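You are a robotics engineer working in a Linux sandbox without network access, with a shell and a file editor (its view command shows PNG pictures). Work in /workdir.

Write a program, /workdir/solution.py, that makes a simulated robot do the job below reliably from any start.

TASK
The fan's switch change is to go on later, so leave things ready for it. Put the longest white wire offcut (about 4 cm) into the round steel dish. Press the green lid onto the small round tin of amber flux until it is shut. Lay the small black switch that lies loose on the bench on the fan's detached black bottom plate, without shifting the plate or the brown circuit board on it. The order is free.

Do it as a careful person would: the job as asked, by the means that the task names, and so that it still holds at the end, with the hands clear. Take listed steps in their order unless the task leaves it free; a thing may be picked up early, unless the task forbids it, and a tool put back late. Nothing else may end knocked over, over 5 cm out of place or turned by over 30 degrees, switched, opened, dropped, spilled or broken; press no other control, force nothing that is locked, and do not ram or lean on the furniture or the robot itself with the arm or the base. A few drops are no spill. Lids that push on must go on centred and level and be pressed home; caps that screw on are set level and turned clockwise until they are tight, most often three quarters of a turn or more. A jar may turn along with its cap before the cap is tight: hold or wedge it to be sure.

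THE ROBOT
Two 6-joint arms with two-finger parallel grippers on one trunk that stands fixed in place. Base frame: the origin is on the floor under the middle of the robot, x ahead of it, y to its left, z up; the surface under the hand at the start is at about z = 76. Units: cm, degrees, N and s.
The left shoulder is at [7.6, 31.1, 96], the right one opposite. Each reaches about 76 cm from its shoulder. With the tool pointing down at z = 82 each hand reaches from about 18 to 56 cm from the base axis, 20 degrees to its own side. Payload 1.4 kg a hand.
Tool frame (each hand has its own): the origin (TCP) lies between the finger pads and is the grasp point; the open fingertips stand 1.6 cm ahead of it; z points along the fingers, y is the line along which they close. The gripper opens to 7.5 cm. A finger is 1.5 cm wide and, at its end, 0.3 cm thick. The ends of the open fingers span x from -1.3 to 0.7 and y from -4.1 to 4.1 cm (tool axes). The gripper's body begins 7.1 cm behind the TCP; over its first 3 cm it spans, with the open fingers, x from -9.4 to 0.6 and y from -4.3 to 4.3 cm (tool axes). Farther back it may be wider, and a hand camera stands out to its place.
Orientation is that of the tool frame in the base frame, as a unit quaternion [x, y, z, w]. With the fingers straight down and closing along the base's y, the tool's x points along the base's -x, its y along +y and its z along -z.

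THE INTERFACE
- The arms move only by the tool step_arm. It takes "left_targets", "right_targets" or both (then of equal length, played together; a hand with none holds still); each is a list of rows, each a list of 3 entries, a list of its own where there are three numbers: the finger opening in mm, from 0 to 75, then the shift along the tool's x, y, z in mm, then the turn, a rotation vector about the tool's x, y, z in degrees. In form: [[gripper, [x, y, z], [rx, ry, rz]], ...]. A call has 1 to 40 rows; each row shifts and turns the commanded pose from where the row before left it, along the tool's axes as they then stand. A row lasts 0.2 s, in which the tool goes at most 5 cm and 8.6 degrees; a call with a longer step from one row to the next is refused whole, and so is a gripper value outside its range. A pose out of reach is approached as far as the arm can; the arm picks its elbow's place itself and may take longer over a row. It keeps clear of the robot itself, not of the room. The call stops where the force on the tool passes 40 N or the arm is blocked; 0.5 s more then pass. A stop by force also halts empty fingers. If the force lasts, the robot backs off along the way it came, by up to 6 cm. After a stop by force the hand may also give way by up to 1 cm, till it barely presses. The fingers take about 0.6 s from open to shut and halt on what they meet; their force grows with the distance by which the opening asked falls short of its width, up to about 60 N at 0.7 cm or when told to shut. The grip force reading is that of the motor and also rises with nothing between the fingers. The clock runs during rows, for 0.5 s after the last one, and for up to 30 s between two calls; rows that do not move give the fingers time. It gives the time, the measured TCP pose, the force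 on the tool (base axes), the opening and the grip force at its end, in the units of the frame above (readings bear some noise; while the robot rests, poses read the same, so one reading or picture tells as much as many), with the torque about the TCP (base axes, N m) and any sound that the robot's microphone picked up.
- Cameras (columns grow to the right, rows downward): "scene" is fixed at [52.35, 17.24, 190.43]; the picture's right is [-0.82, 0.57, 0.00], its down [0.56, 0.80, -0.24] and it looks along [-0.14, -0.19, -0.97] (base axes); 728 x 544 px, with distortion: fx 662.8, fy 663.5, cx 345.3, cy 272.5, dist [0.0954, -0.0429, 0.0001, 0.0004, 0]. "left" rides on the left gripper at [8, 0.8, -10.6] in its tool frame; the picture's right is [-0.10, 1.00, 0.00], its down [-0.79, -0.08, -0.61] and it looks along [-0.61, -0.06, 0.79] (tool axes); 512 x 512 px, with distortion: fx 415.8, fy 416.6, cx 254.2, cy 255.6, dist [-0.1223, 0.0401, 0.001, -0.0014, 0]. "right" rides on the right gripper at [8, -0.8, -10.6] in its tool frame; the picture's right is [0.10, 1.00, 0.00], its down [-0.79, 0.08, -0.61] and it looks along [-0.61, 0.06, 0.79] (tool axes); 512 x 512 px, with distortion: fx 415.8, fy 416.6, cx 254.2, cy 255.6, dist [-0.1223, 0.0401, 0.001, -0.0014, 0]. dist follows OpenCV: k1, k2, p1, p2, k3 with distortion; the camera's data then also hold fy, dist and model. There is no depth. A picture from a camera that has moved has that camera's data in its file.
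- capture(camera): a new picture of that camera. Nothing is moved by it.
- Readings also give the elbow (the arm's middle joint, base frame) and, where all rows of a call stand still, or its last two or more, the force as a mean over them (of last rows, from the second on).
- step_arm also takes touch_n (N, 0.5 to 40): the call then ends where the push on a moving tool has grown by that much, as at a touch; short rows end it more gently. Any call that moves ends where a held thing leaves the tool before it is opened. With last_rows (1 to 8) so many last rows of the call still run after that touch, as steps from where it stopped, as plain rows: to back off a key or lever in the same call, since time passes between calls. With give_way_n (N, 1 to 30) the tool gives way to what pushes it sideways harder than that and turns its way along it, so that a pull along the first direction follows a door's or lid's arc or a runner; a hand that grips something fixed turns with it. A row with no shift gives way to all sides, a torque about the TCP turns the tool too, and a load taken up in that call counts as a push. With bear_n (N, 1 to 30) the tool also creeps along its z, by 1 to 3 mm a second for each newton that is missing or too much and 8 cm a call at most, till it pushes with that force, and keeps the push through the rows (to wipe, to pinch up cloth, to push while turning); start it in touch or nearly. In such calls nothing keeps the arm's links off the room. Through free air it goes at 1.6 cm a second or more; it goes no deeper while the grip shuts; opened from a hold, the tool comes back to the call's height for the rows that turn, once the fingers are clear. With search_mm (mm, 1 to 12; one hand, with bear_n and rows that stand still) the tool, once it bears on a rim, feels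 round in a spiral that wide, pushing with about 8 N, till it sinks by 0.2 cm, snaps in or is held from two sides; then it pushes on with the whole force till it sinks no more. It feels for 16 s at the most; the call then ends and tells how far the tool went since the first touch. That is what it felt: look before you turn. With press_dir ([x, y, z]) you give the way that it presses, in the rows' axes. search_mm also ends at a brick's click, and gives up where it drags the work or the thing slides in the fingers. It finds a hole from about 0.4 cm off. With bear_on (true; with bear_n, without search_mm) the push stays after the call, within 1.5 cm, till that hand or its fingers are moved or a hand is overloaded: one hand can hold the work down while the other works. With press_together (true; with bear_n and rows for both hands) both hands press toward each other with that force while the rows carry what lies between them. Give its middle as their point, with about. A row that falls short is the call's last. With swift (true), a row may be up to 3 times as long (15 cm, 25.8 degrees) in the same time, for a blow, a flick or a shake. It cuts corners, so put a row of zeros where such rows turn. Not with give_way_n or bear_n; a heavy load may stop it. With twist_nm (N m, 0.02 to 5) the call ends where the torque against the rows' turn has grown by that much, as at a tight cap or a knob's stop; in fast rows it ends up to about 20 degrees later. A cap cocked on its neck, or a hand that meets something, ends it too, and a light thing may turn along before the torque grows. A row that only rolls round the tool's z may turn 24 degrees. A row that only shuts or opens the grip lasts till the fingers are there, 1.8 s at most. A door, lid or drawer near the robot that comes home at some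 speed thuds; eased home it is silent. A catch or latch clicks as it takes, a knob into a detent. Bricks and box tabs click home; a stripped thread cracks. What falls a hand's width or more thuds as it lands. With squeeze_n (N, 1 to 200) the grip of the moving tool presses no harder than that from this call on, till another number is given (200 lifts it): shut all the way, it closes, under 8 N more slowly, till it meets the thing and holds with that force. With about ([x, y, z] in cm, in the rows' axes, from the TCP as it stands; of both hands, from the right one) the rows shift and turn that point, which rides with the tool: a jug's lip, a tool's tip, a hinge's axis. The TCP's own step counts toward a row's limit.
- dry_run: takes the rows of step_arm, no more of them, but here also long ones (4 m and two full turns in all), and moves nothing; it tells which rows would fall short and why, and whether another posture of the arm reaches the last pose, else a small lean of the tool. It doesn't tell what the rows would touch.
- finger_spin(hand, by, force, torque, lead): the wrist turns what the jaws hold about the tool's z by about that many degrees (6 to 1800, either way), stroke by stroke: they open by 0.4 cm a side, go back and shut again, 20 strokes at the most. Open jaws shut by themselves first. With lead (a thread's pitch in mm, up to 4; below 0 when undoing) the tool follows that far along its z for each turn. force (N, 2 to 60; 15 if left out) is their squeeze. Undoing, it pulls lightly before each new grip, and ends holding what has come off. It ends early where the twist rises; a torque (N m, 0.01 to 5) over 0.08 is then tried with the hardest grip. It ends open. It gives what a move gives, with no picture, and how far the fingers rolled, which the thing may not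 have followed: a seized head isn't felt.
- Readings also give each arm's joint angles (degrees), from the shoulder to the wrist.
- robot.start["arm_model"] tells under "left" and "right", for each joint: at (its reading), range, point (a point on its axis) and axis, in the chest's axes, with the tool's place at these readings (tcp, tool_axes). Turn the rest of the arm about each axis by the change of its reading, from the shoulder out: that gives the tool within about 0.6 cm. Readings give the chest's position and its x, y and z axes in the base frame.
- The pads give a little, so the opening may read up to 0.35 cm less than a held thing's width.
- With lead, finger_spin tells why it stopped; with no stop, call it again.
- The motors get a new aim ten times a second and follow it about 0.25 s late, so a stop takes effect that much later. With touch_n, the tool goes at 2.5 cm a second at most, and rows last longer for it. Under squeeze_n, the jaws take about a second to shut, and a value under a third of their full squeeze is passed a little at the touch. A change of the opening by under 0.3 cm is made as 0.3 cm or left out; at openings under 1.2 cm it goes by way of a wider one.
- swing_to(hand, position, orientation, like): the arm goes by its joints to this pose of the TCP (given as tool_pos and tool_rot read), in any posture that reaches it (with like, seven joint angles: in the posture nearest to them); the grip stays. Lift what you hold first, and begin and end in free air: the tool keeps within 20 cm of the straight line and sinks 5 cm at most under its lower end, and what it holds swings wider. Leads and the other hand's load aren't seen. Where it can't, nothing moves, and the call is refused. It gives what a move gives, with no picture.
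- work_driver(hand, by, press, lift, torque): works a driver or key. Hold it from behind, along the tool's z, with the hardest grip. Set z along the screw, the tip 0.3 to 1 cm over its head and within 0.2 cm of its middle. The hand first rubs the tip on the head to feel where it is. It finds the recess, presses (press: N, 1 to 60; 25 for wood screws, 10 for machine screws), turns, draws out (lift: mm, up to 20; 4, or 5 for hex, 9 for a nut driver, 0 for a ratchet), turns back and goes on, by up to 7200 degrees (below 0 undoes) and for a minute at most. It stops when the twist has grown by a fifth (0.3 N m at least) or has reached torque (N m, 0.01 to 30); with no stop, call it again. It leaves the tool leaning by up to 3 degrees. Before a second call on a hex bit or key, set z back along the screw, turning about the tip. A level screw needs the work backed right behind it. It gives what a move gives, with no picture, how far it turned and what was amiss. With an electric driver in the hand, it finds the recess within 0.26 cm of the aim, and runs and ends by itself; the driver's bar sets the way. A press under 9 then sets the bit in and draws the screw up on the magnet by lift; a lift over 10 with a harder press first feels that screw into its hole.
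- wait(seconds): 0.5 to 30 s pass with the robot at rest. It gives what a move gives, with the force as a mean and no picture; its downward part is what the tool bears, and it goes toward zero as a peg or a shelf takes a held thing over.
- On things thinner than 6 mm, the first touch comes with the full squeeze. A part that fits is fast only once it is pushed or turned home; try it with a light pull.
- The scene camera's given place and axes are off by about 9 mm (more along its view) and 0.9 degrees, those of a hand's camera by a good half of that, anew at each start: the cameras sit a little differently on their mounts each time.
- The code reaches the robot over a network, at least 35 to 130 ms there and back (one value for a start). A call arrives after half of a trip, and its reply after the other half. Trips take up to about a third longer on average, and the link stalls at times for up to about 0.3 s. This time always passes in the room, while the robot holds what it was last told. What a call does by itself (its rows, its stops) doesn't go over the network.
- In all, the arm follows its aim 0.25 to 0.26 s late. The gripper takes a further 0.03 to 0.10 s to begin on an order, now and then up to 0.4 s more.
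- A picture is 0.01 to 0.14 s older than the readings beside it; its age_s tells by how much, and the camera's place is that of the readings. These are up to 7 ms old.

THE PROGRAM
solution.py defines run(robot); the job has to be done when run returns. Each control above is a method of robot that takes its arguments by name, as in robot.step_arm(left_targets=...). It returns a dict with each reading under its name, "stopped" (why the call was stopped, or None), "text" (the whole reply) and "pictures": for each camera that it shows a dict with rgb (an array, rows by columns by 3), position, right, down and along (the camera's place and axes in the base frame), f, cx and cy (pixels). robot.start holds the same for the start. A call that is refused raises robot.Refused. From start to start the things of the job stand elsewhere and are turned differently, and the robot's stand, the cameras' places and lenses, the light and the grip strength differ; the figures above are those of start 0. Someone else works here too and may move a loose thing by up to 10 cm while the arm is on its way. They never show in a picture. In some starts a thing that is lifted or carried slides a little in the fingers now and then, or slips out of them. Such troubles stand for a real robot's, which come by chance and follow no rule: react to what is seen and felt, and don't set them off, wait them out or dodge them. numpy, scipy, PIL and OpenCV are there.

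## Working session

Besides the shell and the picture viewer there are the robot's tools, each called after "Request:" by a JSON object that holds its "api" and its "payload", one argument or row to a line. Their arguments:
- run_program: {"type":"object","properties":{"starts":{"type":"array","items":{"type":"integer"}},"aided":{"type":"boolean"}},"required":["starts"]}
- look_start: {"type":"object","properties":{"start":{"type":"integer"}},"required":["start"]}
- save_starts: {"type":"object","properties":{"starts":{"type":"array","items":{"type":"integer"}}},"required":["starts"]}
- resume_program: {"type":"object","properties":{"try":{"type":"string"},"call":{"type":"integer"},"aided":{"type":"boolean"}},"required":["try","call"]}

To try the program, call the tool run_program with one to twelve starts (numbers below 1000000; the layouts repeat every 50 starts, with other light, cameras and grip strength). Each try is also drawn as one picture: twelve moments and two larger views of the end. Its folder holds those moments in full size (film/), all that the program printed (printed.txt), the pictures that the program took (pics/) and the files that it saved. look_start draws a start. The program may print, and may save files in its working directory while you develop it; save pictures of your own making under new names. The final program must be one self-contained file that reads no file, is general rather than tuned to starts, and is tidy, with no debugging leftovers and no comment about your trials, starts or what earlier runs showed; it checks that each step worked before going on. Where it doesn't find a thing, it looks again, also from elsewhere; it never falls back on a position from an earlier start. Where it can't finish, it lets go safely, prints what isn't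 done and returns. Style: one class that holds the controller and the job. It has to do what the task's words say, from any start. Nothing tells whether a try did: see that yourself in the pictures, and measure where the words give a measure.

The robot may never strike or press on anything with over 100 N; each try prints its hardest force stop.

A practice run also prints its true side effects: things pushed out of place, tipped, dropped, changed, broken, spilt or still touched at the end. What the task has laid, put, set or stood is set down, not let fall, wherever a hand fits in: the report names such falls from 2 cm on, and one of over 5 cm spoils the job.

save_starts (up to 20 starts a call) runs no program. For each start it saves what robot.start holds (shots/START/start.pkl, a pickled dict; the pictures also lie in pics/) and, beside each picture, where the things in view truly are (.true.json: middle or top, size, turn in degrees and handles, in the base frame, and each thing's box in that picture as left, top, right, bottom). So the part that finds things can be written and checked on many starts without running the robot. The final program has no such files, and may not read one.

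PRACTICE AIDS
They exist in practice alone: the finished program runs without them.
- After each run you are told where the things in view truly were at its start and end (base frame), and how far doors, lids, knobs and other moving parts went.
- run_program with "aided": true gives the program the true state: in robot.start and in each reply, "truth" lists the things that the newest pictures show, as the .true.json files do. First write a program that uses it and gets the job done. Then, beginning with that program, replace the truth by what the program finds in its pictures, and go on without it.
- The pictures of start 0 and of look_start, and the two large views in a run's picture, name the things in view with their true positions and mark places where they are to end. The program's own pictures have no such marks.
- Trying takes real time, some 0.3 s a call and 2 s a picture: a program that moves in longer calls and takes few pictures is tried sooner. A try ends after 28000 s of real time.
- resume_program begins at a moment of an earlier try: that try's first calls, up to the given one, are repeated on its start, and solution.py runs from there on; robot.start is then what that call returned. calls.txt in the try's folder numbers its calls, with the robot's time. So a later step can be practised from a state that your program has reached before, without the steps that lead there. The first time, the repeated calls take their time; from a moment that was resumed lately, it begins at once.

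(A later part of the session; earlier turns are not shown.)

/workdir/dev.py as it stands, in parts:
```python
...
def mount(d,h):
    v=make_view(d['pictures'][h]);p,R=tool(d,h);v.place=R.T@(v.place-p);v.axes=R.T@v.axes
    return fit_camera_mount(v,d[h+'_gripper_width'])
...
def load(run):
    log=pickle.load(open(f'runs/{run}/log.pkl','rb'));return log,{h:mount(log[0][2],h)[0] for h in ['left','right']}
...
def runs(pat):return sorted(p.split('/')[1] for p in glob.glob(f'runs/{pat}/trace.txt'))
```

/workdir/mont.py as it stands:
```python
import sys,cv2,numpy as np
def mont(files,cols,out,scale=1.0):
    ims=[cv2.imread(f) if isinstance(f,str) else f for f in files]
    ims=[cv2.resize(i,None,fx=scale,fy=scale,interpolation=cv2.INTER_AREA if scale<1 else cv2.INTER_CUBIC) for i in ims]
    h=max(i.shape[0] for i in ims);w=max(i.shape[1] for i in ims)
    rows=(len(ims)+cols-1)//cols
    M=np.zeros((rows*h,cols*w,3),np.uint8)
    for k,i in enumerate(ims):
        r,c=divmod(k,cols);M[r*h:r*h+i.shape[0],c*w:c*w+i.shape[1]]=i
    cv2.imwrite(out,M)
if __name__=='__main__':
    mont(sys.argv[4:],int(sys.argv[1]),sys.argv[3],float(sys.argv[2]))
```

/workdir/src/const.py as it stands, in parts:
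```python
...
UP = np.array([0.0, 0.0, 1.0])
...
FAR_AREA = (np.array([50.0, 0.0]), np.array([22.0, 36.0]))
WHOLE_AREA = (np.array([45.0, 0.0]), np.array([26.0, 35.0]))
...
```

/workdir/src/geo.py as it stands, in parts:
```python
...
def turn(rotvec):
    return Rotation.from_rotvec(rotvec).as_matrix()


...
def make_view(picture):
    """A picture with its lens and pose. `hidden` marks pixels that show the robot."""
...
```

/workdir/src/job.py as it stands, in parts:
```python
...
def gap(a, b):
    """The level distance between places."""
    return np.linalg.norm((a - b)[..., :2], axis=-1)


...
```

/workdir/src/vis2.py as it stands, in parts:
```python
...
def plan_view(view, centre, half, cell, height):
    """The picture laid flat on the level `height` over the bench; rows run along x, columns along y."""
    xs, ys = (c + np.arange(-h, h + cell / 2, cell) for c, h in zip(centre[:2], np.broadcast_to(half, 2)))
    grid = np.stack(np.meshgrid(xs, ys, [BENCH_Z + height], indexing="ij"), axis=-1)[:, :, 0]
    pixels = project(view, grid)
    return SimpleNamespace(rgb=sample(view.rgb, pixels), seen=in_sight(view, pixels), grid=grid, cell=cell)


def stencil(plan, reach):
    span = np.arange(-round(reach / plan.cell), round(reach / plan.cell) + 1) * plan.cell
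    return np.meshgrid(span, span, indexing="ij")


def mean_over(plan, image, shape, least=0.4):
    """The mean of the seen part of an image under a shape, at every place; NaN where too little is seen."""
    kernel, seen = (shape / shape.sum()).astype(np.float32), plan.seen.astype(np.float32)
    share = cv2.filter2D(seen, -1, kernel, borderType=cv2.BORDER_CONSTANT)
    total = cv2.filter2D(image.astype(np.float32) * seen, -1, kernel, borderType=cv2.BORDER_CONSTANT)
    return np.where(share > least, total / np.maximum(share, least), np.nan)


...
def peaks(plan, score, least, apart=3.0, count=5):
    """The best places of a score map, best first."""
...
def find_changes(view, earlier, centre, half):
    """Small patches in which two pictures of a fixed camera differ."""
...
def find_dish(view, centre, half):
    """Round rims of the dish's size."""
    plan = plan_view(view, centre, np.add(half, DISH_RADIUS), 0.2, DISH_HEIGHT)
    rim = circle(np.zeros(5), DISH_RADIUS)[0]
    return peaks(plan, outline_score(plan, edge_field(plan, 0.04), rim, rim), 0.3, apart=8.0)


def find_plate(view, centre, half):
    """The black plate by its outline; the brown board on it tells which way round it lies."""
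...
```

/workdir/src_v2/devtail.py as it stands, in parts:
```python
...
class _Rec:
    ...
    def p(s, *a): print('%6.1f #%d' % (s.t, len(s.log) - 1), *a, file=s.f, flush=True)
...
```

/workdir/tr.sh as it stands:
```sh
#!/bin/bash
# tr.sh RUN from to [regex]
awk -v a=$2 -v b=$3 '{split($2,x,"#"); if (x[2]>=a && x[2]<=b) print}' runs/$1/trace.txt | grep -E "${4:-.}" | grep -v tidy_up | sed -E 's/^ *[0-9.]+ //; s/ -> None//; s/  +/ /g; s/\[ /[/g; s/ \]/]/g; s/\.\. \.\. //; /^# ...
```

Request:
{"api": "run_program", "payload": {
  "starts": [30,31,32,33],
  "aided": true
}}

```text
start 30: the program ran to its end; ended at 853 s after 795 calls; force stops 0; side effects: screw dish was pushed out of place; picture: runs/019_start30/film.png
truly, at the start (base frame, cm): white wire offcut middle [45.3, 8.3, 76.2], turned 139.0 degrees; screw dish middle [55.0, 22.0, 78.1], turned -90.0 degrees; flux tin lid middle [26.6, -15.0, 76.4], turned -104.0 degrees; flux tin middle [35.6, 19.3, 76.9], turned 32.0 degrees; new power switch middle [32.8, -1.7, 76.7], turned 83.0 degrees; fan bottom plate middle [60.4, -11.4, 78.7], turned -68.0 degrees; new power switch button middle [33.0, -0.1, 76.4], slid to -0.0 (shut 0.0, open 0.3); torch charging plug middle [28.8, -35.1, 79.7], turned -90.0 degrees; torch slider middle [23.1, -35.5, 79.2], slid to 0.0 (shut 0.0, open 0.7); yellow torch middle [24.9, -35.5, 77.5], turned -90.0 degrees; red battery connector middle [61.1, -12.2, 80.7], turned -68.0 degrees; black battery wire middle [61.1, -8.9, 79.6]; worn power switch button middle [58.1, -22.8, 80.7], slid to -0.0 (shut 0.0, open 0.3); worn power switch middle [58.9, -21.4, 80.5], turned -118.0 degrees; red battery wire middle [62.3, -11.0, 81.5]; fan control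 board middle [61.9, -17.9, 80.7], turned -118.0 degrees
truly, at the end (base frame, cm): white wire offcut middle [40.2, 9.9, 77.6], turned 145.0 degrees; screw dish middle [40.8, 9.3, 78.1], turned -119.0 degrees; flux tin lid middle [35.7, 19.3, 78.2], turned 74.0 degrees; flux tin middle [35.6, 19.3, 76.9], turned 32.0 degrees; new power switch middle [55.9, -8.1, 80.6], turned -157.0 degrees; fan bottom plate middle [60.4, -11.4, 78.7], turned -68.0 degrees; soldering iron plug middle [25.3, -50.8, 81.0], turned -90.0 degrees; soldering iron switch middle [24.9, -43.5, 80.0], turned to -12.0 degrees (shut -12.0, open 12.0); power strip plug middle [34.3, -50.8, 81.0], turned -90.0 degrees; power strip switch middle [34.0, -43.5, 80.0], turned to 12.0 degrees (shut -12.0, open 12.0); torch charging plug middle [28.8, -35.1, 79.7], turned -90.0 degrees; torch slider middle [23.1, -35.5, 79.2], slid to 0.0 (shut 0.0, open 0.7); yellow torch middle [24.9, -35.5, 77.5], turned -90.0 degrees; power strip cord middle [44.5, -43.5, 79.0]; red meter lead middle [50.3, 40.4, 76.3]; charger lead middle [51.5, -36.1, 77.8]
truly, parts that move: new power switch button slides from 0 (shut) to 3 (open) mm: -0 at the start, -0 to -0 on the way, -0 at the end; torch slider slides from 0 (shut) to 7 (open) mm: 0 at the start, 0 to 0 on the way, 0 at the end; worn power switch button slides from 0 (shut) to 3 (open) mm: -0 at the start, -0 to -0 on the way, -0 at the end; voltmeter dial turns from 0 (shut) to 90 (open) degrees: 0 at the start, 0 to 0 on the way, 0 at the end; soldering iron switch turns from -12 (shut) to 12 (open) degrees: -12 at the start, -12 to -12 on the way, -12 at the end; power strip switch turns from -12 (shut) to 12 (open) degrees: 12 at the start, 12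 to 12 on the way, 12 at the end; night lamp slider slides from 0 (shut) to 5 (open) mm: 0 at the start, 0 to 0 on the way, 0 at the end
Not done: the flux tin is not shut (the lid didn't snap home)
['29:INJECTED drop of wire', '39:the hand met something on its way down', '91:INJECTED drop of switch', '121:INJECTED drop of lid', "133:the wire isn't where it was", "296:the lid didn't snap home", 'relay', '382:the lid sat askew on the tin', "491:the lid didn't snap home", 'relay', '533:the lid sat askew on the tin', "641:the lid didn't snap home", 'relay', '683:the lid sat askew on the tin', "793:the lid didn't snap home"] t 852.9 calls 796 real 787

start 31: the program ran to its end; ended at 308 s after 272 calls; force stops 1, the hardest at 56 N; side effects: none; picture: runs/019_start31/film.png
truly, at the start (base frame, cm): white wire offcut middle [42.3, 10.5, 76.2], turned 93.0 degrees; screw dish middle [60.0, 27.0, 78.1], turned -90.0 degrees; flux tin lid middle [42.7, 3.6, 76.4], turned -166.0 degrees; flux tin middle [39.4, 26.5, 76.9], turned -175.0 degrees; new power switch middle [34.1, -8.3, 76.7], turned 33.0 degrees; fan bottom plate middle [65.4, -6.4, 78.7], turned -68.0 degrees; new power switch button middle [35.4, -7.4, 76.4], slid to -0.0 (shut 0.0, open 0.3); torch slider middle [28.1, -30.5, 79.2], slid to 0.0 (shut 0.0, open 0.7); torch charging plug middle [33.8, -30.1, 79.7], turned -90.0 degrees; yellow torch middle [29.9, -30.5, 77.5], turned -90.0 degrees; soldering iron switch middle [29.9, -38.5, 80.0], turned to -12.0 degrees (shut -12.0, open 12.0); power strip switch middle [39.0, -38.5, 80.0], turned to 12.0 degrees (shut -12.0, open 12.0); teal cross screwdriver middle [69.3, 21.2, 77.4], turned 38.0 degrees; red meter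 lead middle [55.3, 45.4, 76.3]; worn power switch button middle [63.1, -17.8, 80.7], slid to -0.0 (shut 0.0, open 0.3); worn power switch middle [63.9, -16.4, 80.5], turned -118.0 degrees
truly, at the end (base frame, cm): white wire offcut middle [59.2, 27.2, 77.6], turned 178.0 degrees; screw dish middle [60.0, 27.0, 78.1], turned -90.0 degrees; flux tin lid middle [39.4, 26.5, 77.6], turned -153.0 degrees; flux tin middle [39.4, 26.5, 76.9], turned -175.0 degrees; new power switch middle [58.7, -4.8, 80.6], turned 21.0 degrees; fan bottom plate middle [65.4, -6.4, 78.7], turned -68.0 degrees; soldering iron plug middle [30.3, -45.8, 81.0], turned -90.0 degrees; soldering iron switch middle [29.9, -38.5, 80.0], turned to -12.0 degrees (shut -12.0, open 12.0); power strip plug middle [39.3, -45.8, 81.0], turned -90.0 degrees; power strip switch middle [39.0, -38.5, 80.0], turned to 12.0 degrees (shut -12.0, open 12.0); torch slider middle [28.1, -30.5, 79.2], slid to 0.0 (shut 0.0, open 0.7); torch charging plug middle [33.8, -30.1, 79.7], turned -90.0 degrees; yellow torch middle [29.9, -30.5, 77.5], turned -90.0 degrees; power strip cord middle [49.5, -38.5, 79.0]; soldering iron cord middle [41.4, -49.6, 66.2]; red meter lead middle [55.3, 45.4, 76.3]
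truly, parts that move: new power switch button slides from 0 (shut) to 3 (open) mm: -0 at the start, -0 to -0 on the way, -0 at the end; torch slider slides from 0 (shut) to 7 (open) mm: 0 at the start, 0 to 0 on the way, 0 at the end; soldering iron switch turns from -12 (shut) to 12 (open) degrees: -12 at the start, -12 to -12 on the way, -12 at the end; power strip switch turns from -12 (shut) to 12 (open) degrees: 12 at the start, 12 to 12 on the way, 12 at the end; worn power switch button slides from 0 (shut) to 3 (open) mm: -0 at the start, -0 to -0 on the way, -0 at the end; fan speed slider slides from 0 (shut) to 5 (open) mm: 0 at the start, 0 to 0 on the way, 0 at the end; night lamp slider slides from 0 (shut) to 5 (open) mm: 0 at the start, 0 to 0 on the way, 0 at the end
Done.
['30:INJECTED drop of wire', '62:INJECTED drop of switch', '92:INJECTED drop of lid', '269:stopped in row 1 (left hand): the force on th'] t 308.0 calls 273 real 279

start 32: the program ran to its end; ended at 416 s after 274 calls; force stops 0; side effects: new power switch was let fall 4 cm into its place; picture: runs/019_start32/film.png
truly, at the start (base frame, cm): white wire offcut middle [42.8, 27.8, 76.2], turned -103.0 degrees; screw dish middle [55.0, 27.0, 78.1], turned -90.0 degrees; flux tin lid middle [28.7, -3.7, 76.4], turned -73.0 degrees; flux tin middle [34.1, 7.8, 76.9], turned 39.0 degrees; new power switch middle [37.2, -2.0, 76.7], turned -81.0 degrees; fan bottom plate middle [60.4, -6.4, 78.7], turned -68.0 degrees; new power switch button middle [37.5, -3.6, 76.4], slid to -0.0 (shut 0.0, open 0.3); yellow torch middle [24.9, -30.5, 77.5], turned -90.0 degrees; teal cross screwdriver middle [64.3, 21.2, 77.4], turned 38.0 degrees; red meter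 lead middle [50.3, 45.4, 76.3]; worn power switch button middle [58.1, -17.8, 80.7], slid to -0.0 (shut 0.0, open 0.3); worn power switch middle [58.9, -16.4, 80.5], turned -118.0 degrees; red battery connector middle [61.1, -7.2, 80.7], turned -68.0 degrees; black battery wire middle [61.1, -3.9, 79.6]; red battery wire middle [62.3, -6.0, 81.5]; power strip switch middle [34.0, -38.5, 80.0], turned to 12.0 degrees (shut -12.0, open 12.0)
truly, at the end (base frame, cm): white wire offcut middle [51.3, 26.2, 77.6], turned -102.0 degrees; screw dish middle [55.0, 27.0, 78.1], turned -90.0 degrees; flux tin lid middle [34.1, 8.2, 77.6], turned -51.0 degrees; new power switch middle [48.2, -7.0, 76.6], turned 107.0 degrees; fan bottom plate middle [61.4, -6.1, 78.7], turned -71.0 degrees; soldering iron plug middle [25.3, -45.8, 81.0], turned -90.0 degrees; power strip plug middle [34.3, -45.8, 81.0], turned -90.0 degrees; soldering iron switch middle [24.9, -38.5, 80.0], turned to -12.0 degrees (shut -12.0, open 12.0); power strip switch middle [34.0, -38.5, 80.0], turned to 12.0 degrees (shut -12.0, open 12.0); torch charging plug middle [28.8, -30.1, 79.7], turned -90.0 degrees; torch slider middle [23.1, -30.5, 79.2], slid to 0.0 (shut 0.0, open 0.7); yellow torch middle [24.9, -30.5, 77.5], turned -90.0 degrees; power strip cord middle [44.5, -38.5, 79.0]; red meter lead middle [50.3, 45.4, 76.3]; soldering iron cord middle [36.4, -49.6, 66.2]; charger lead middle [51.5, -31.1, 77.8]
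truly, parts that move: new power switch button slides from 0 (shut) to 3 (open) mm: -0 at the start, -0 to -0 on the way, -0 at the end; worn power switch button slides from 0 (shut) to 3 (open) mm: -0 at the start, -0 to -0 on the way, -0 at the end; power strip switch turns from -12 (shut) to 12 (open) degrees: 12 at the start, 12 to 12 on the way, 12 at the end; voltmeter dial turns from 0 (shut) to 90 (open) degrees: 0 at the start, 0 to 0 on the way, 0 at the end; soldering iron switch turns from -12 (shut) to 12 (open) degrees: -12 at the start, -12 to -12 on the way, -12 at the end; torch slider slides from 0 (shut) to 7 (open) mm: 0 at the start, 0 to 0 on the way, 0 at the end; fan speed slider slides from 0 (shut) to 5 (open) mm: 0 at the start, 0 to 0 on the way, 0 at the end; night lamp slider slides from 0 (shut) to 5 (open) mm: 0 at the start, 0 to 0 on the way, 0 at the end
Not done: the switch is not on the bottom plate (the switch wasn't found)
['30:INJECTED drop of wire', '63:INJECTED drop of switch', '95:INJECTED drop of lid', '113:the hand met something on its way down', '223:the right hand has no safe way to the switch', '223:the left hand has no safe way to the switch', '224:the right hand has no safe way to the switch', "227:the switch isn't where it was", "248:the switch wasn't found", '249:the right hand has no safe way to the switch', '249:the left hand has no safe way to the switch', '250:the right hand has no safe way to the switch', "253:the switch isn't where it was", "274:the switch wasn't found"] t 416.1 calls 275 real 436

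start 33: the program ran to its end; ended at 468 s after 415 calls; force stops 0; side effects: screw dish was pushed out of place; white wire offcut was let fall 3 cm into its place; new power switch was let fall 3 cm into its place; picture: runs/019_start33/film.png
truly, at the start (base frame, cm): white wire offcut middle [43.5, -2.9, 76.2], turned 49.0 degrees; screw dish middle [55.0, 22.0, 78.1], turned -90.0 degrees; flux tin lid middle [40.5, -19.7, 76.4], turned -88.0 degrees; flux tin middle [39.5, 19.8, 76.9], turned -143.0 degrees; new power switch middle [27.6, -15.6, 76.7], turned 10.0 degrees; fan bottom plate middle [60.4, -11.4, 78.7], turned -68.0 degrees; new power switch button middle [29.2, -15.3, 76.4], slid to -0.0 (shut 0.0, open 0.3); yellow torch middle [24.9, -35.5, 77.5], turned -90.0 degrees; worn power switch button middle [58.1, -22.8, 80.7], slid to -0.0 (shut 0.0, open 0.3); worn power switch middle [58.9, -21.4, 80.5], turned -118.0 degrees; power strip switch middle [34.0, -43.5, 80.0], turned to 12.0 degrees (shut -12.0, open 12.0); soldering iron switch middle [24.9, -43.5, 80.0], turned to -12.0 degrees (shut -12.0, open 12.0); red battery connector middle [61.1, -12.2, 80.7], turned -68.0 degrees; fan speed slider middle [60.5, -21.9, 81.2], slid to 0.0 (shut 0.0, open 0.5); red battery wire middle [62.3, -11.0, 81.5]; teal cross screwdriver middle [64.3, 16.2, 77.4], turned 38.0 degrees
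truly, at the end (base frame, cm): white wire offcut middle [49.2, 12.4, 76.2], turned 49.0 degrees; screw dish middle [55.9, 18.6, 78.1], turned -133.0 degrees; flux tin lid middle [39.5, 19.8, 77.6], turned -46.0 degrees; new power switch middle [42.3, -17.5, 76.6], turned 42.0 degrees; fan bottom plate middle [60.4, -11.4, 78.7], turned -68.0 degrees; soldering iron plug middle [25.3, -50.8, 81.0], turned -90.0 degrees; soldering iron switch middle [24.9, -43.5, 80.0], turned to -12.0 degrees (shut -12.0, open 12.0); power strip plug middle [34.3, -50.8, 81.0], turned -90.0 degrees; power strip switch middle [34.0, -43.5, 80.0], turned to 12.0 degrees (shut -12.0, open 12.0); torch charging plug middle [28.8, -35.1, 79.7], turned -90.0 degrees; torch slider middle [23.1, -35.5, 79.2], slid to 0.0 (shut 0.0, open 0.7); yellow torch middle [24.9, -35.5, 77.5], turned -90.0 degrees; power strip cord middle [44.5, -43.5, 79.0]; red meter lead middle [49.2, 42.3, 76.3]; soldering iron cord middle [36.4, -54.6, 66.2]; charger lead middle [51.5, -36.1, 77.8]
truly, parts that move: new power switch button slides from 0 (shut) to 3 (open) mm: -0 at the start, -0 to -0 on the way, -0 at the end; worn power switch button slides from 0 (shut) to 3 (open) mm: -0 at the start, -0 to -0 on the way, -0 at the end; power strip switch turns from -12 (shut) to 12 (open) degrees: 12 at the start, 12 to 12 on the way, 12 at the end; soldering iron switch turns from -12 (shut) to 12 (open) degrees: -12 at the start, -12 to -12 on the way, -12 at the end; fan speed slider slides from 0 (shut) to 5 (open) mm: 0 at the start, 0 to 0 on the way, 0 at the end; torch slider slides from 0 (shut) to 7 (open) mm: 0 at the start, 0 to 0 on the way, 0 at the end; night lamp slider slides from 0 (shut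) to 5 (open) mm: 0 at the start, 0 to 0 on the way, 0 at the end
Not done: the white wire offcut is not in the dish (the wire isn't where it was)
['29:INJECTED drop of wire', "39:the switch isn't where it was", '42:the left hand has no safe way to the lid', 'relay', '111:INJECTED drop of lid', "157:the fingers didn't come down round the wire", '191:INJECTED drop of switch', "313:the fingers didn't come down round the wire", '333:the hand met something on its way down', "362:the dish isn't where it was", '401:stopped in row 1 (left hand): the held thing ', "407:the wire isn't where it was", "413:the wire isn't where it was"] t 468.0 calls 416 real 424
```

```bash
cd /workdir && ./tr.sh 019_start30 18 66 . 250; ./tr.sh 019_start30 120 140 . 250
```

```text
#21 lower left [45.6 6.75 76.] 1.50 -> True tip [45.46 6.84 76.2] lag 1.15 w 1.98 F 3.8
#21 sight wire view 2.50 -> [45.56 6.8 76.] y138 s0.88 TRUE [45.3, 8.3, 76.2] y139.0 t0
#25 pick left wire .. tip [45.15 7.25 78.45] lag -0.79 w 0.33 F -2.6
#25 choose left dish [57.78 19.98 77.5] -> <-11,20,-0>
#29 XX carry Setback('INJECTED drop of wire')
#31 carry left [45.46 6.85 79.45] <-42,8,0> tip [46.18 8.56 79.16] lag -0.28 w 0.45 F 0.8
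#39 XX lower Setback('the hand met something on its way down')
#41 carry left [31. 5. 79.2] <-45,8,0> tip [32.57 4.84 79.41] lag 0.17 w 0.39 F 0.7
#55 lower left [31. 5. 76.] 1.50 -> True tip [30. 4.81 76.29] lag 1.81 w 0.39 F 11.1
#58 release left tip [29.34 5.49 78.45] lag -0.53 w 1.77 F -2.6
#58 set_down left [31. 5. 76.] <-45,8,0> tip [29.34 5.49 78.45] lag -0.53 w 1.77 F -2.6
#61 survey plate [61.4 -10.1 76.] y21 s0.91; dish [43. 8.6 76.] y0 s0.74; lid [27.6 -14. 76.] y0 s0.45; tin [36.6 20.6 76.] y0 s0.91; wire [30.94 7.44 76.] y134 s0.52; switch [34.3 0.05 76.] y0 s0.13
#61 choose right switch [34.3 0.05 85.] -> <47,10,0>
#64 sight switch view 9.00 -> [32.92 0.31 76.] y85 s0.49 TRUE [32.8, -1.7, 76.7] y83.0 t16
#64 choose right plate [56.47 -6.16 80.] -> <25,24,0>
#64 choose right switch [32.92 0.31 76.] -> <85,15,0>
#66 sight switch view 2.50 -> [32.79 0.44 76.] y85 s0.45 TRUE [32.8, -1.7, 76.7] y83.0 t16
#121 XX carry Setback('INJECTED drop of lid')
#124 survey plate [61.4 -10.1 76.] y21 s0.91; dish [42. 9.4 76.] y0 s0.77; lid [29.4 5.4 76.] y0 s0.44; tin [36.6 20.6 76.] y0 s0.91; wire [38.8 15.2 76.] y0 s0.00; switch [46.2 -2. 76.] y0 s0.00
#124 choose left wire [38.8 15.2 85.] -> <-24,-0,0>
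#127 sight wire view 9.00 -> [39.08 12.51 76.] y30 s0.65 TRUE [30.1, 6.4, 76.2] y134.0 t0
#127 choose left wire [39.08 12.51 76.] -> <30,15,0>
#129 sight wire view 2.50 -> [40.47 13.77 76.] y21 s0.60 TRUE [30.1, 6.4, 76.2] y134.0 t0
#131 sight wire view 2.50 -> [41.6 14.58 76.] y12 s0.61 TRUE [30.1, 6.4, 76.2] y134.0 t0
#133 XX sight Setback("the wire isn't where it was")
#136 survey plate [61.4 -10.1 76.] y21 s0.91; dish [41.8 9.8 76.] y0 s0.76; lid [29.4 5.4 76.] y0 s0.44; tin [36.6 20.6 76.] y0 s0.91; wire [42.8 17. 76.] y0 s0.00; switch [46.2 -2. 76.] y0 s0.00
#136 choose right switch [46.2 -2. 85.] -> <35,20,0>
#139 sight switch view 9.00 -> [45.8 -1.05 76.] y-75 s0.43 TRUE [45.0, -2.3, 76.6] y-74.0 t90
#139 choose right plate [57.44 -5.46 80.] -> <25,28,0>
#139 choose right switch [45.8 -1.05 76.] -> <-255,22,0>
```

```bash
cd /workdir && ./tr.sh 019_start33 24 42 . 250; echo; ./tr.sh 019_start33 111 200 . 250
```

```text
#25 pick left wire .. tip [43.63 -2.72 79.1] lag -0.34 w 0.33 F -0.7
#25 choose left dish [55.86 20.8 77.5] -> <-10,16,0>
#29 XX carry Setback('INJECTED drop of wire')
#32 survey plate [61.1 -11. 76.] y21 s1.00; dish [55.4 22.2 76.] y0 s0.76; lid [41.2 -19.2 76.] y0 s0.45; tin [40.2 20.2 76.] y0 s1.07; wire [49.8 12.4 76.] y0 s0.00; switch [29.05 -15.25 76.] y0 s0.14
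#32 choose right switch [29.05 -15.25 85.] -> <33,0,0>
#35 sight switch view 9.00 -> [28.2 -15.74 76.] y15 s0.59 TRUE [27.6, -15.6, 76.7] y10.0 t16
#35 choose right plate [56.71 -7.85 80.] -> <24,24,0>
#35 choose right switch [28.2 -15.74 76.] -> <15,8,0>
#37 sight switch view 2.50 -> [28.33 -15.83 76.] y15 s0.61 TRUE [27.6, -15.6, 76.7] y10.0 t16
#39 XX sight Setback("the switch isn't where it was")
#42 survey plate [61.1 -11. 76.] y21 s1.00; dish [55.4 22.2 76.] y0 s0.76; lid [41.2 -19.2 76.] y0 s0.45; tin [40.2 20.2 76.] y0 s1.07; wire [49.8 12.4 76.] y0 s0.00; switch [34.2 -19.8 76.] y0 s0.00
#42 XX choose OutOfReach('the left hand has no safe way to the lid')
#42 choose right lid [41.2 -19.2 85.] -> <17,0,0>

#111 XX carry Setback('INJECTED drop of lid')
#114 survey plate [61.1 -11. 76.] y21 s1.00; dish [55.4 22.2 76.] y0 s0.76; lid [39.2 11.4 76.] y0 s0.45; tin [40.2 20.2 76.] y0 s1.07; wire [49.8 12.4 76.] y0 s0.00; switch [34.2 -19.8 76.] y0 s0.00
#114 choose left wire [49.8 12.4 85.] -> <-22,10,0>
#117 sight wire view 9.00 -> [49.33 21.13 76.] y100 s0.35 TRUE [49.2, 12.4, 76.2] y49.0 t90
#117 choose left wire [49.33 21.13 76.] -> <-80,8,0>
#119 sight wire view 2.50 -> [48.57 21.4 76.] y91 s0.67 TRUE [49.2, 12.4, 76.2] y49.0 t90
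#121 sight wire view 2.50 -> [47.85 20.77 76.] y85 s0.67 TRUE [49.2, 12.4, 76.2] y49.0 t90
#123 sight wire view 2.50 -> [46.59 21.58 76.] y85 s0.59 TRUE [49.2, 12.4, 76.2] y49.0 t90
#131 lower left [46.59 21.58 76.] 1.50 -> True tip [47.82 21.41 76.95] lag 1.65 w 2.07 F 7.2
#131 sight wire view 2.50 -> [46.54 22.03 76.] y85 s0.59 TRUE [49.2, 12.4, 76.2] y49.0 t90
#134 sight wire view 2.50 -> [47.89 22.98 76.] y76 s0.67 TRUE [49.2, 12.4, 76.2] y49.0 t90
#136 sight wire view 2.50 -> [48.43 23.97 76.] y67 s0.70 TRUE [49.2, 12.4, 76.2] y49.0 t90
#143 lower left [48.43 23.97 76.78] 1.50 -> True tip [47.82 23.74 77.23] lag 0.90 w 2.11 F 5.6
#143 sight wire view 2.50 -> [48.39 24.19 76.] y67 s0.70 TRUE [49.2, 12.4, 76.2] y49.0 t90
#146 sight wire view 2.50 -> [47.98 23.92 76.] y67 s0.68 TRUE [49.2, 12.4, 76.2] y49.0 t90
#148 sight wire view 2.50 -> [47.89 24.19 76.] y61 s0.71 TRUE [49.2, 12.4, 76.2] y49.0 t90
#156 lower left [47.89 24.19 77.07] 1.50 -> True tip [46.74 24.37 77.77] lag 1.40 w 2.15 F 6.5
#156 sight wire view 2.50 -> [47.89 24.64 76.] y64 s0.69 TRUE [49.2, 12.4, 76.2] y49.0 t90
#157 XX pick Setback("the fingers didn't come down round the wire")
#160 survey plate [61.1 -11. 76.] y21 s1.00; dish [55. 22.8 76.] y0 s0.77; lid [39.2 11.4 76.] y0 s0.45; tin [40.2 20.2 76.] y0 s1.07; wire [49.8 12.4 76.] y0 s0.00; switch [34.2 -19.8 76.] y0 s0.00
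#160 choose right switch [34.2 -19.8 85.] -> <20,0,0>
#163 sight switch view 9.00 -> [33.74 -20.87 76.] y-135 s0.61 TRUE [33.8, -20.4, 76.7] y-139.0 t16
#163 choose right plate [57.11 -8.45 80.] -> <23,24,0>
#163 choose right switch [33.74 -20.87 76.] -> <45,15,0>
#165 sight switch view 2.50 -> [33.78 -20.87 76.] y-135 s0.55 TRUE [33.8, -20.4, 76.7] y-139.0 t16
#167 sight switch view 2.50 -> [33.6 -20.78 76.] y-135 s0.49 TRUE [33.8, -20.4, 76.7] y-139.0 t16
#169 sight switch view 2.50 -> [33.65 -20.83 76.] y-135 s0.49 TRUE [33.8, -20.4, 76.7] y-139.0 t16
#183 lower right [33.65 -20.83 76.] 1.50 -> True tip [33.63 -20.79 75.98] lag 1.08 w 3.26 F 12.6
#183 sight switch view 2.50 -> [33.87 -20.56 76.] y-135 s0.48 TRUE [33.8, -20.4, 76.7] y-139.0 t16
#187 pick right switch .. tip [33.4 -21.02 78.66] lag -0.35 w 1.33 F -4.3
#187 choose right plate [57.11 -8.45 80.] -> <23,24,0>
#191 XX carry Setback('INJECTED drop of switch')
#194 survey plate [61.1 -11. 76.] y21 s0.99; dish [55. 22.8 76.] y0 s0.77; lid [39.2 11.4 76.] y0 s0.45; tin [40.2 20.2 76.] y0 s1.07; wire [49.8 12.4 76.] y0 s0.00; switch [60.4 -20.4 76.] y0 s0.00
#194 choose left lid [39.2 11.4 85.] -> <-29,-0,0>
#197 sight lid view 9.00 -> [37.98 10.24 75.95] y0 s1.00 t[-2.43 3.08] TRUE [38.5, 11.0, 76.4] y-58.0 t0
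#197 choose left lid [37.98 10.24 75.95] -> <-32,-1,-4>
#199 sight lid view 2.50 -> [37.89 10.27 75.94] y0 s1.00 t[-2.49 2.91] TRUE [38.5, 11.0, 76.4] y-58.0 t0
```

```bash
cd /workdir && rm -f v/*.png && cat > t36.py <<'E'
from dev import *
ims=[]
for run,dr in [('019_start33',191),('019_start33',29),('019_start32',63),('019_start31',62)]:
    log,M=load(run); S=[i for i,(n,k,r) in enumerate(log) if n=='capture' and k['camera']=='scene']
    a=max(i for i in S if i<dr);b=min(i for i in S if i>dr)
    va,vb=(make_view(log[i][2]['pictures']['scene']) for i in (a,b))
    plan, before = (plan_view(p, *WHOLE_AREA, 0.2, 1.0) for p in (vb, va))
    change = cv2.GaussianBlur(np.log((plan.rgb + 25) / (before.rgb + 25)), (0, 0), 0.8)
    change = np.abs(change - cv2.GaussianBlur(change, (0, 0), 8)).max(axis=2)
    sc=mean_over(plan,(change-0.06).clip(0,0.2),np.hypot(*stencil(plan,1.6))<1.6)
    print(run,[(tuple(x.position[:2].round(1).tolist()),round(x.score,3)) for x in peaks(plan,sc,0.001,4,6)])
    ims.append(np.vstack([before.rgb[...,::-1].clip(0,255),plan.rgb[...,::-1].clip(0,255),np.repeat((change*600).clip(0,255)[...,None],3,2)]).astype(np.uint8))
cv2.imwrite('v/a.png',np.hstack(ims))
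E
python3 t36.py
```

```text
019_start33 [((60.4, -20.4), 0.074), ((34.4, -20.0), 0.073), ((43.6, -16.4), 0.062)]
019_start33 [((44.2, -2.4), 0.055), ((49.8, 12.4), 0.023)]
019_start32 [((48.6, -9.2), 0.067), ((37.6, -5.4), 0.067)]
019_start31 [((34.2, -7.0), 0.11), ((51.4, -6.0), 0.058), ((31.6, -32.4), 0.011)]
```

View /workdir/v/a.png

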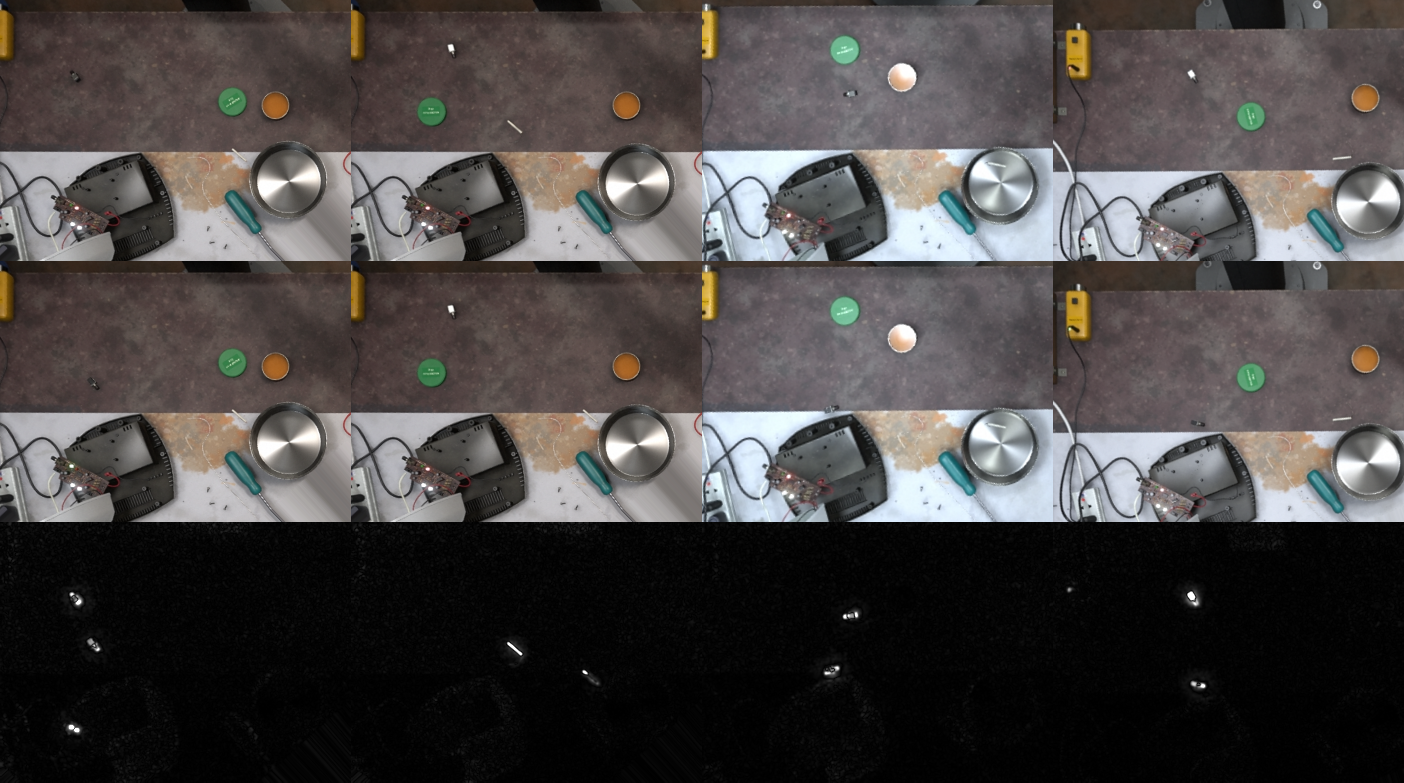

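```bash
cd /workdir && cat > t38.py <<'E'
from dev import *
from multiprocessing import Pool
LOOSE=('white wire offcut','new power switch','flux tin lid','flux tin')
def one(run):
    log=pickle.load(open(f'runs/{run}/log.pkl','rb')); S=[i for i,(n,k,r) in enumerate(log) if n=='capture' and k['camera']=='scene']
    V=[make_view(log[i][2]['pictures']['scene']) for i in S]; out=[]
    plate=find_plate(V[0],*FAR_AREA)[0]; dish=find_dish(V[0],*FAR_AREA)[0]
    T={}; TT=[]
    for i,(n,k,r) in enumerate(log):
        T={**T,**{t['name']:np.array(t['centre']) for t in r.get('truth') or []}}
        if i in S: TT.append(T)
    for j in range(1,len(S)):
        known=[t[n] for t in TT[j-1:j+1] for n in LOOSE if n in t]
        for c in find_changes(V[j],V[j-1],*WHOLE_AREA):
            if all(gap(c.position,p)>5.5 for p in known):
                uv=(c.position-plate.position)@turn(np.radians(plate.yaw)*UP)
                out.append('%s #%d %s s%.3f plate-uv %s dy %.1f dish %.1f'%(run,S[j],c.position[:2].round(1),c.score,uv[:2].round(1),(plate.position-c.position)[1],gap(c.position,dish.position)))
    return out,len(S)-1
if __name__=='__main__':
    R=runs('01[3-79]_*')
    with Pool(6) as p: res=p.map(one,R)
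    print(sum(n for _,n in res),'pairs')
    for o,_ in res:
        for l in o: print(l)
E
python3 t38.py 2>&1 | tail -70
```

```text
019_start30 #61 [50.4 25.4] s0.184 plate-uv [ 2.5 37.1] dy -35.5 dish 6.2
019_start30 #61 [52.8 29. ] s0.183 plate-uv [ 6.  39.6] dy -39.1 dish 6.7
019_start30 #61 [60. 30.] s0.170 plate-uv [13.1 37.9] dy -40.1 dish 7.8
019_start30 #61 [59.6 17. ] s0.151 plate-uv [ 8.  25.9] dy -27.1 dish 7.1
019_start30 #61 [49.6 20.8] s0.150 plate-uv [ 0.1 33.1] dy -30.9 dish 7.0
019_start30 #124 [35.8  9. ] s0.177 plate-uv [-17.1  27. ] dy -19.1 dish 24.9
019_start30 #124 [44.8  3.2] s0.165 plate-uv [-10.7  18.4] dy -13.3 dish 23.0
019_start30 #124 [41.   7.8] s0.159 plate-uv [-12.6  24. ] dy -17.9 dish 21.6
019_start30 #124 [42.6 16.6] s0.157 plate-uv [-8.  31.7] dy -26.7 dish 15.1
019_start30 #124 [43.6 11. ] s0.150 plate-uv [-9.1 26.1] dy -21.1 dish 17.5
019_start30 #136 [42.8 17. ] s0.123 plate-uv [-7.7 32. ] dy -27.1 dish 14.8
019_start30 #136 [34.8  9.6] s0.120 plate-uv [-17.8  27.9] dy -19.7 dish 25.4
019_start30 #136 [45.   4.2] s0.104 plate-uv [-10.2  19.2] dy -14.3 dish 22.1
019_start30 #136 [40.4  8.4] s0.096 plate-uv [-13.   24.8] dy -18.5 dish 21.6
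019_start30 #136 [48.2  8.2] s0.093 plate-uv [-5.8 21.8] dy -18.3 dish 17.0
019_start30 #136 [41.   3.4] s0.091 plate-uv [-14.2  19.9] dy -13.5 dish 25.0
019_start30 #184 [ 61.6 -18.6] s0.034 plate-uv [-2.9 -8. ] dy 8.5 dish 42.1
019_start30 #299 [42.2 17.4] s0.086 plate-uv [-8.1 32.6] dy -27.5 dish 15.2
019_start30 #299 [45.8 15.6] s0.082 plate-uv [-5.4 29.6] dy -25.7 dish 12.9
019_start31 #65 [51.4 -6. ] s0.058 plate-uv [-12.9   4.2] dy 0.7 dish 34.9
019_start31 #65 [ 31.6 -32.4] s0.011 plate-uv [-40.9 -13.3] dy 27.1 dish 66.5
019_start31 #95 [43.  18.6] s0.141 plate-uv [-12.   30.2] dy -23.9 dish 18.9
019_start31 #95 [39.4 20.4] s0.099 plate-uv [-14.7  33.2] dy -25.7 dish 21.4
019_start31 #95 [39.6 16.4] s0.055 plate-uv [-15.9  29.4] dy -21.7 dish 22.9
019_start31 #186 [ 64. -14.] s0.045 plate-uv [-4.1 -7.8] dy 8.7 dish 42.3
019_start32 #33 [50.6 19.8] s0.010 plate-uv [ 0.5 30.6] dy -28.7 dish 6.8
019_start32 #33 [60.4 30.4] s0.008 plate-uv [13.4 36.9] dy -39.3 dish 7.6
019_start32 #116 [70.6 -4.2] s0.189 plate-uv [10.6  1. ] dy -4.7 dish 32.8
019_start32 #116 [68.4 -0.6] s0.180 plate-uv [9.8 5.1] dy -8.3 dish 28.6
019_start32 #116 [ 55.  -10.8] s0.169 plate-uv [-6.4  0.4] dy 1.9 dish 35.6
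019_start32 #116 [ 55.8 -17. ] s0.168 plate-uv [-7.9 -5.7] dy 8.1 dish 41.8
019_start32 #116 [ 52.6 -14. ] s0.161 plate-uv [-9.8 -1.7] dy 5.1 dish 38.9
019_start32 #116 [62.8 -6. ] s0.131 plate-uv [2.6 2.1] dy -2.9 dish 31.7
019_start32 #223 [ 62.  -18.4] s0.064 plate-uv [-2.6 -9.2] dy 9.5 dish 43.7
019_start32 #223 [30.4 -2.8] s0.059 plate-uv [-26.5  16.7] dy -6.1 dish 37.1
019_start33 #160 [50.8 27.6] s0.150 plate-uv [ 4.2 39.7] dy -38.6 dish 7.1
019_start33 #160 [55.6 15.4] s0.141 plate-uv [ 4.3 26.6] dy -26.4 dish 6.8
019_start33 #160 [59.4 17. ] s0.138 plate-uv [ 8.4 26.7] dy -28.0 dish 6.6
019_start33 #160 [54.6 29.2] s0.111 plate-uv [ 8.3 39.9] dy -40.2 dish 7.0
019_start33 #160 [48.2 21.8] s0.103 plate-uv [-0.3 35.2] dy -32.8 dish 7.2
019_start33 #160 [55.6 23.4] s0.101 plate-uv [ 7.2 34.1] dy -34.4 dish 1.2
019_start33 #160 [58.6 29.4] s0.074 plate-uv [12.1 38.6] dy -40.4 dish 7.9
019_start33 #194 [ 60.4 -20.4] s0.074 plate-uv [-4.  -8.5] dy 9.4 dish 42.9
019_start33 #316 [48.8 18.2] s0.183 plate-uv [-1.  31.7] dy -29.2 dish 7.7
019_start33 #316 [51.  27.2] s0.177 plate-uv [ 4.3 39.3] dy -38.2 dish 6.7
019_start33 #316 [55.  28.8] s0.176 plate-uv [ 8.6 39.3] dy -39.8 dish 6.6
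019_start33 #316 [57.4 15.8] s0.164 plate-uv [ 6.2 26.3] dy -26.8 dish 6.7
019_start33 #316 [54.4 22.8] s0.162 plate-uv [ 5.9 34. ] dy -33.8 dish 1.2
019_start33 #316 [61. 25.] s0.154 plate-uv [12.8 33.6] dy -36.0 dish 6.3
019_start33 #316 [57.2 19.8] s0.120 plate-uv [ 7.4 30.2] dy -30.8 dish 3.0
019_start33 #336 [57.8 27.2] s0.118 plate-uv [10.6 36.8] dy -38.2 dish 5.5
019_start33 #336 [48.2 18.8] s0.118 plate-uv [-1.4 32.4] dy -29.8 dish 8.0
019_start33 #336 [54.4 22.2] s0.109 plate-uv [ 5.6 33.4] dy -33.2 dish 1.0
019_start33 #336 [54.6 14.4] s0.106 plate-uv [ 3. 26.] dy -25.4 dish 7.8
019_start33 #336 [60.8 24.4] s0.100 plate-uv [12.4 33.2] dy -35.4 dish 5.8
019_start33 #336 [53.8 28. ] s0.073 plate-uv [ 7.2 39. ] dy -39.0 dish 6.0
019_start33 #336 [48.6 24.4] s0.060 plate-uv [ 1.  37.5] dy -35.4 dish 7.1
019_start33 #384 [53.8 26.2] s0.199 plate-uv [ 6.5 37.3] dy -37.2 dish 4.3
019_start33 #384 [60.  13.8] s0.198 plate-uv [ 7.9 23.5] dy -24.8 dish 9.6
019_start33 #384 [54.4 17. ] s0.189 plate-uv [ 3.8 28.5] dy -28.0 dish 5.3
019_start33 #384 [56.8 23.4] s0.186 plate-uv [ 8.3 33.7] dy -34.4 dish 1.8
019_start33 #384 [63.8 15.4] s0.173 plate-uv [12.  23.7] dy -26.4 dish 10.8
019_start33 #384 [50.8 23.4] s0.144 plate-uv [ 2.7 35.8] dy -34.4 dish 4.8
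019_start33 #404 [60.2 10.2] s0.115 plate-uv [ 6.8 20.1] dy -21.2 dish 12.9
019_start33 #404 [63.  13.2] s0.071 plate-uv [10.4 21.9] dy -24.2 dish 11.8
019_start33 #404 [51.  22.8] s0.068 plate-uv [ 2.7 35.2] dy -33.8 dish 4.4
019_start33 #404 [62.4 21.8] s0.056 plate-uv [13.  30.2] dy -32.8 dish 7.0
019_start33 #404 [63.8 17.2] s0.050 plate-uv [12.6 25.4] dy -28.2 dish 9.8
019_start33 #404 [56.4 19.2] s0.044 plate-uv [ 6.4 29.9] dy -30.2 dish 3.2
019_start33 #404 [60. 25.] s0.032 plate-uv [11.9 34. ] dy -36.0 dish 5.4
```

```bash
cd /workdir && python3 t38.py > t38.out 2>&1; head -1 t38.out; grep -v '^019' t38.out | awk '{gsub(/[\[\]]/," "); print}' | awk 'NR>1{u=$7;v=$8; onboard=(u>-6&&u<1&&v>-10.5&&v<-6.5); if(onboard){n++; su+=u; sv+=v; if(u<mu||!mu)mu=u; if(u>Mu||!Mu)Mu=u; if(v<mv||!mv)mv=v; if(v>Mv||!Mv)Mv=v} else print} END{print n" on board", su/n, sv/n, mu,Mu,mv,Mv}' | head -70
```

```text
243 pairs
013_start13 #13  19.  3.  s0.014 plate-uv  -31.4  34.1  dy -20.6 dish 38.8
013_start13 #13  19.  -1.6  s0.009 plate-uv  -33.   29.8  dy -16.0 dish 40.6
013_start13 #67  19.   3.2  s0.017 plate-uv  -31.3  34.3  dy -20.8 dish 38.8
013_start13 #200  19.   3.2  s0.009 plate-uv  -31.3  34.3  dy -20.8 dish 38.8
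013_start13 #205  19.   2.6  s0.014 plate-uv  -31.5  33.7  dy -20.2 dish 39.0
013_start13 #211  19.   2.8  s0.021 plate-uv  -31.4  33.9  dy -20.4 dish 38.9
013_start13 #217  19.   2.8  s0.012 plate-uv  -31.4  33.9  dy -20.4 dish 38.9
013_start17 #61   68.  -10.4  s0.010 plate-uv   6.9 -2.   dy -0.6 dish 34.3
013_start17 #153  19.  9.  s0.008 plate-uv  -31.9  33.7  dy -20.0 dish 38.7
013_start5 #50   19.  -11.4  s0.008 plate-uv  -43.3  13.   dy 3.4 dish 54.4
015_start26 #124   52.4 -20.   s0.200 plate-uv  -10.8  -6.4  dy 9.9 dish 43.5
015_start26 #124   46.  -11.4  s0.198 plate-uv  -13.7   3.9  dy 1.3 dish 35.9
015_start26 #124   41.2 -16.4  s0.191 plate-uv  -20.    0.9  dy 6.3 dish 42.1
015_start26 #124  22.8 -3.4  s0.185 plate-uv  -32.5  19.7  dy -6.7 dish 41.7
015_start26 #124   36.2 -13.   s0.179 plate-uv  -23.4   5.9  dy 2.9 dish 40.9
015_start26 #130  19.   0.4  s0.193 plate-uv  -34.7  24.6  dy -10.5 dish 42.6
015_start26 #130  19.   6.2  s0.182 plate-uv  -32.6  30.   dy -16.3 dish 39.7
015_start26 #130  22.8  4.8  s0.175 plate-uv  -29.6  27.3  dy -14.9 dish 37.0
015_start26 #130   42.4 -19.2  s0.165 plate-uv  -19.9  -2.1  dy 9.1 dish 44.4
015_start26 #130   44.4 -15.6  s0.157 plate-uv  -16.7   0.5  dy 5.5 dish 40.4
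015_start26 #130  22.6 -1.4  s0.153 plate-uv  -32.   21.6  dy -8.7 dish 40.6
015_start26 #130   36.2 -14.2  s0.153 plate-uv  -23.9   4.8  dy 4.1 dish 41.9
015_start26 #136  19.   0.4  s0.193 plate-uv  -34.7  24.6  dy -10.5 dish 42.6
015_start26 #136   19.  -32.4  s0.189 plate-uv  -46.5  -6.1  dy 22.3 dish 66.3
015_start26 #136  19.   6.8  s0.182 plate-uv  -32.4  30.5  dy -16.9 dish 39.5
015_start26 #136   42.6 -16.6  s0.166 plate-uv  -18.8   0.2  dy 6.5 dish 41.8
015_start26 #136   47.  -10.4  s0.160 plate-uv  -12.4   4.5  dy 0.3 dish 34.7
015_start26 #136   19.  -28.4  s0.152 plate-uv  -45.   -2.3  dy 18.3 dish 63.0
015_start26 #136  26.6 -7.8  s0.150 plate-uv  -30.5  14.2  dy -2.3 dish 42.1
015_start26 #136   31.2 -11.4  s0.148 plate-uv  -27.5   9.2  dy 1.3 dish 42.0
015_start26 #143  19.   6.2  s0.191 plate-uv  -32.6  30.   dy -16.3 dish 39.7
015_start26 #143   43.8 -14.6  s0.191 plate-uv  -16.9   1.7  dy 4.5 dish 39.6
015_start26 #143   39. -17.  s0.189 plate-uv  -22.3   1.2  dy 6.9 dish 43.4
015_start26 #143  34.4 -7.8  s0.189 plate-uv  -23.3  11.4  dy -2.3 dish 37.3
015_start26 #143  46.6 -7.6  s0.189 plate-uv  -11.8   7.2  dy -2.5 dish 32.1
015_start26 #143   28.8 -10.8  s0.184 plate-uv  -29.6  10.6  dy 0.7 dish 43.0
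015_start26 #143  23.2 12.2  s0.180 plate-uv  -26.6  34.1  dy -22.3 dish 33.5
015_start26 #151  25.8  8.4  s0.195 plate-uv  -25.5  29.6  dy -18.5 dish 32.6
015_start26 #151  35.4 -4.2  s0.192 plate-uv  -21.   14.4  dy -5.9 dish 33.7
015_start26 #151  20.4 -3.8  s0.189 plate-uv  -34.9  20.1  dy -6.3 dish 43.9
015_start26 #151  23.6 -6.4  s0.188 plate-uv  -32.8  16.6  dy -3.7 dish 43.1
015_start26 #151  34.  -8.2  s0.188 plate-uv  -23.8  11.2  dy -1.9 dish 37.8
015_start26 #151   30.  -10.2  s0.183 plate-uv  -28.2  10.7  dy 0.1 dish 41.8
015_start26 #151   47.8 -14.6  s0.183 plate-uv  -13.2   0.2  dy 4.5 dish 38.6
015_start26 #168   51.  -18.8  s0.200 plate-uv  -11.7  -4.8  dy 8.7 dish 42.4
015_start26 #168   45.8 -11.2  s0.199 plate-uv  -13.8   4.1  dy 1.1 dish 35.8
015_start26 #168   43.4 -15.6  s0.192 plate-uv  -17.7   0.9  dy 5.5 dish 40.6
015_start26 #168  22.4 -3.2  s0.186 plate-uv  -32.8  20.   dy -6.9 dish 41.9
015_start26 #168   36.2 -13.   s0.180 plate-uv  -23.4   5.9  dy 2.9 dish 40.9
015_start26 #174  19.  7.  s0.195 plate-uv  -32.3  30.7  dy -17.1 dish 39.4
015_start26 #174  20.6  0.   s0.187 plate-uv  -33.4  23.6  dy -10.1 dish 41.4
015_start26 #174  22.6  5.2  s0.176 plate-uv  -29.6  27.8  dy -15.3 dish 37.0
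015_start26 #174   46.  -13.6  s0.173 plate-uv  -14.5   1.8  dy 3.5 dish 38.0
015_start26 #174   43.2 -16.6  s0.167 plate-uv  -18.2   0.   dy 6.5 dish 41.6
015_start26 #174  26.4  9.4  s0.152 plate-uv  -24.6  30.3  dy -19.5 dish 31.7
015_start26 #174   36.8 -14.8  s0.150 plate-uv  -23.5   4.   dy 4.7 dish 42.2
015_start26 #181   44.8 -11.   s0.197 plate-uv  -14.7   4.7  dy 0.9 dish 35.8
015_start26 #181   52.6 -20.4  s0.194 plate-uv  -10.8  -6.9  dy 10.3 dish 43.9
015_start26 #181   42.  -16.2  s0.193 plate-uv  -19.2   0.8  dy 6.1 dish 41.6
015_start26 #181  20.2 -1.2  s0.192 plate-uv  -34.2  22.6  dy -8.9 dish 42.5
015_start26 #181   34.2 -12.4  s0.183 plate-uv  -25.1   7.2  dy 2.3 dish 41.3
015_start26 #181  25.4  4.   s0.181 plate-uv  -27.4  25.6  dy -14.1 dish 35.2
015_start26 #198   52.8 -20.4  s0.200 plate-uv  -10.6  -7.   dy 10.3 dish 43.8
015_start26 #198   45.6 -11.2  s0.198 plate-uv  -14.    4.2  dy 1.1 dish 35.8
015_start26 #198   40.8 -16.6  s0.192 plate-uv  -20.4   0.9  dy 6.5 dish 42.4
015_start26 #198  21.4 -3.2  s0.186 plate-uv  -33.8  20.3  dy -6.9 dish 42.7
015_start26 #198   35.4 -12.8  s0.180 plate-uv  -24.1   6.4  dy 2.7 dish 41.1
015_start26 #198   48.8 -15.4  s0.177 plate-uv  -12.5  -0.9  dy 5.3 dish 39.3
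015_start26 #206   36. -35.  s0.189 plate-uv  -31.5 -14.6  dy 24.9 dish 61.4
015_start26 #206   49.2 -22.2  s0.188 plate-uv  -14.6  -7.4  dy 12.1 dish 45.9
```

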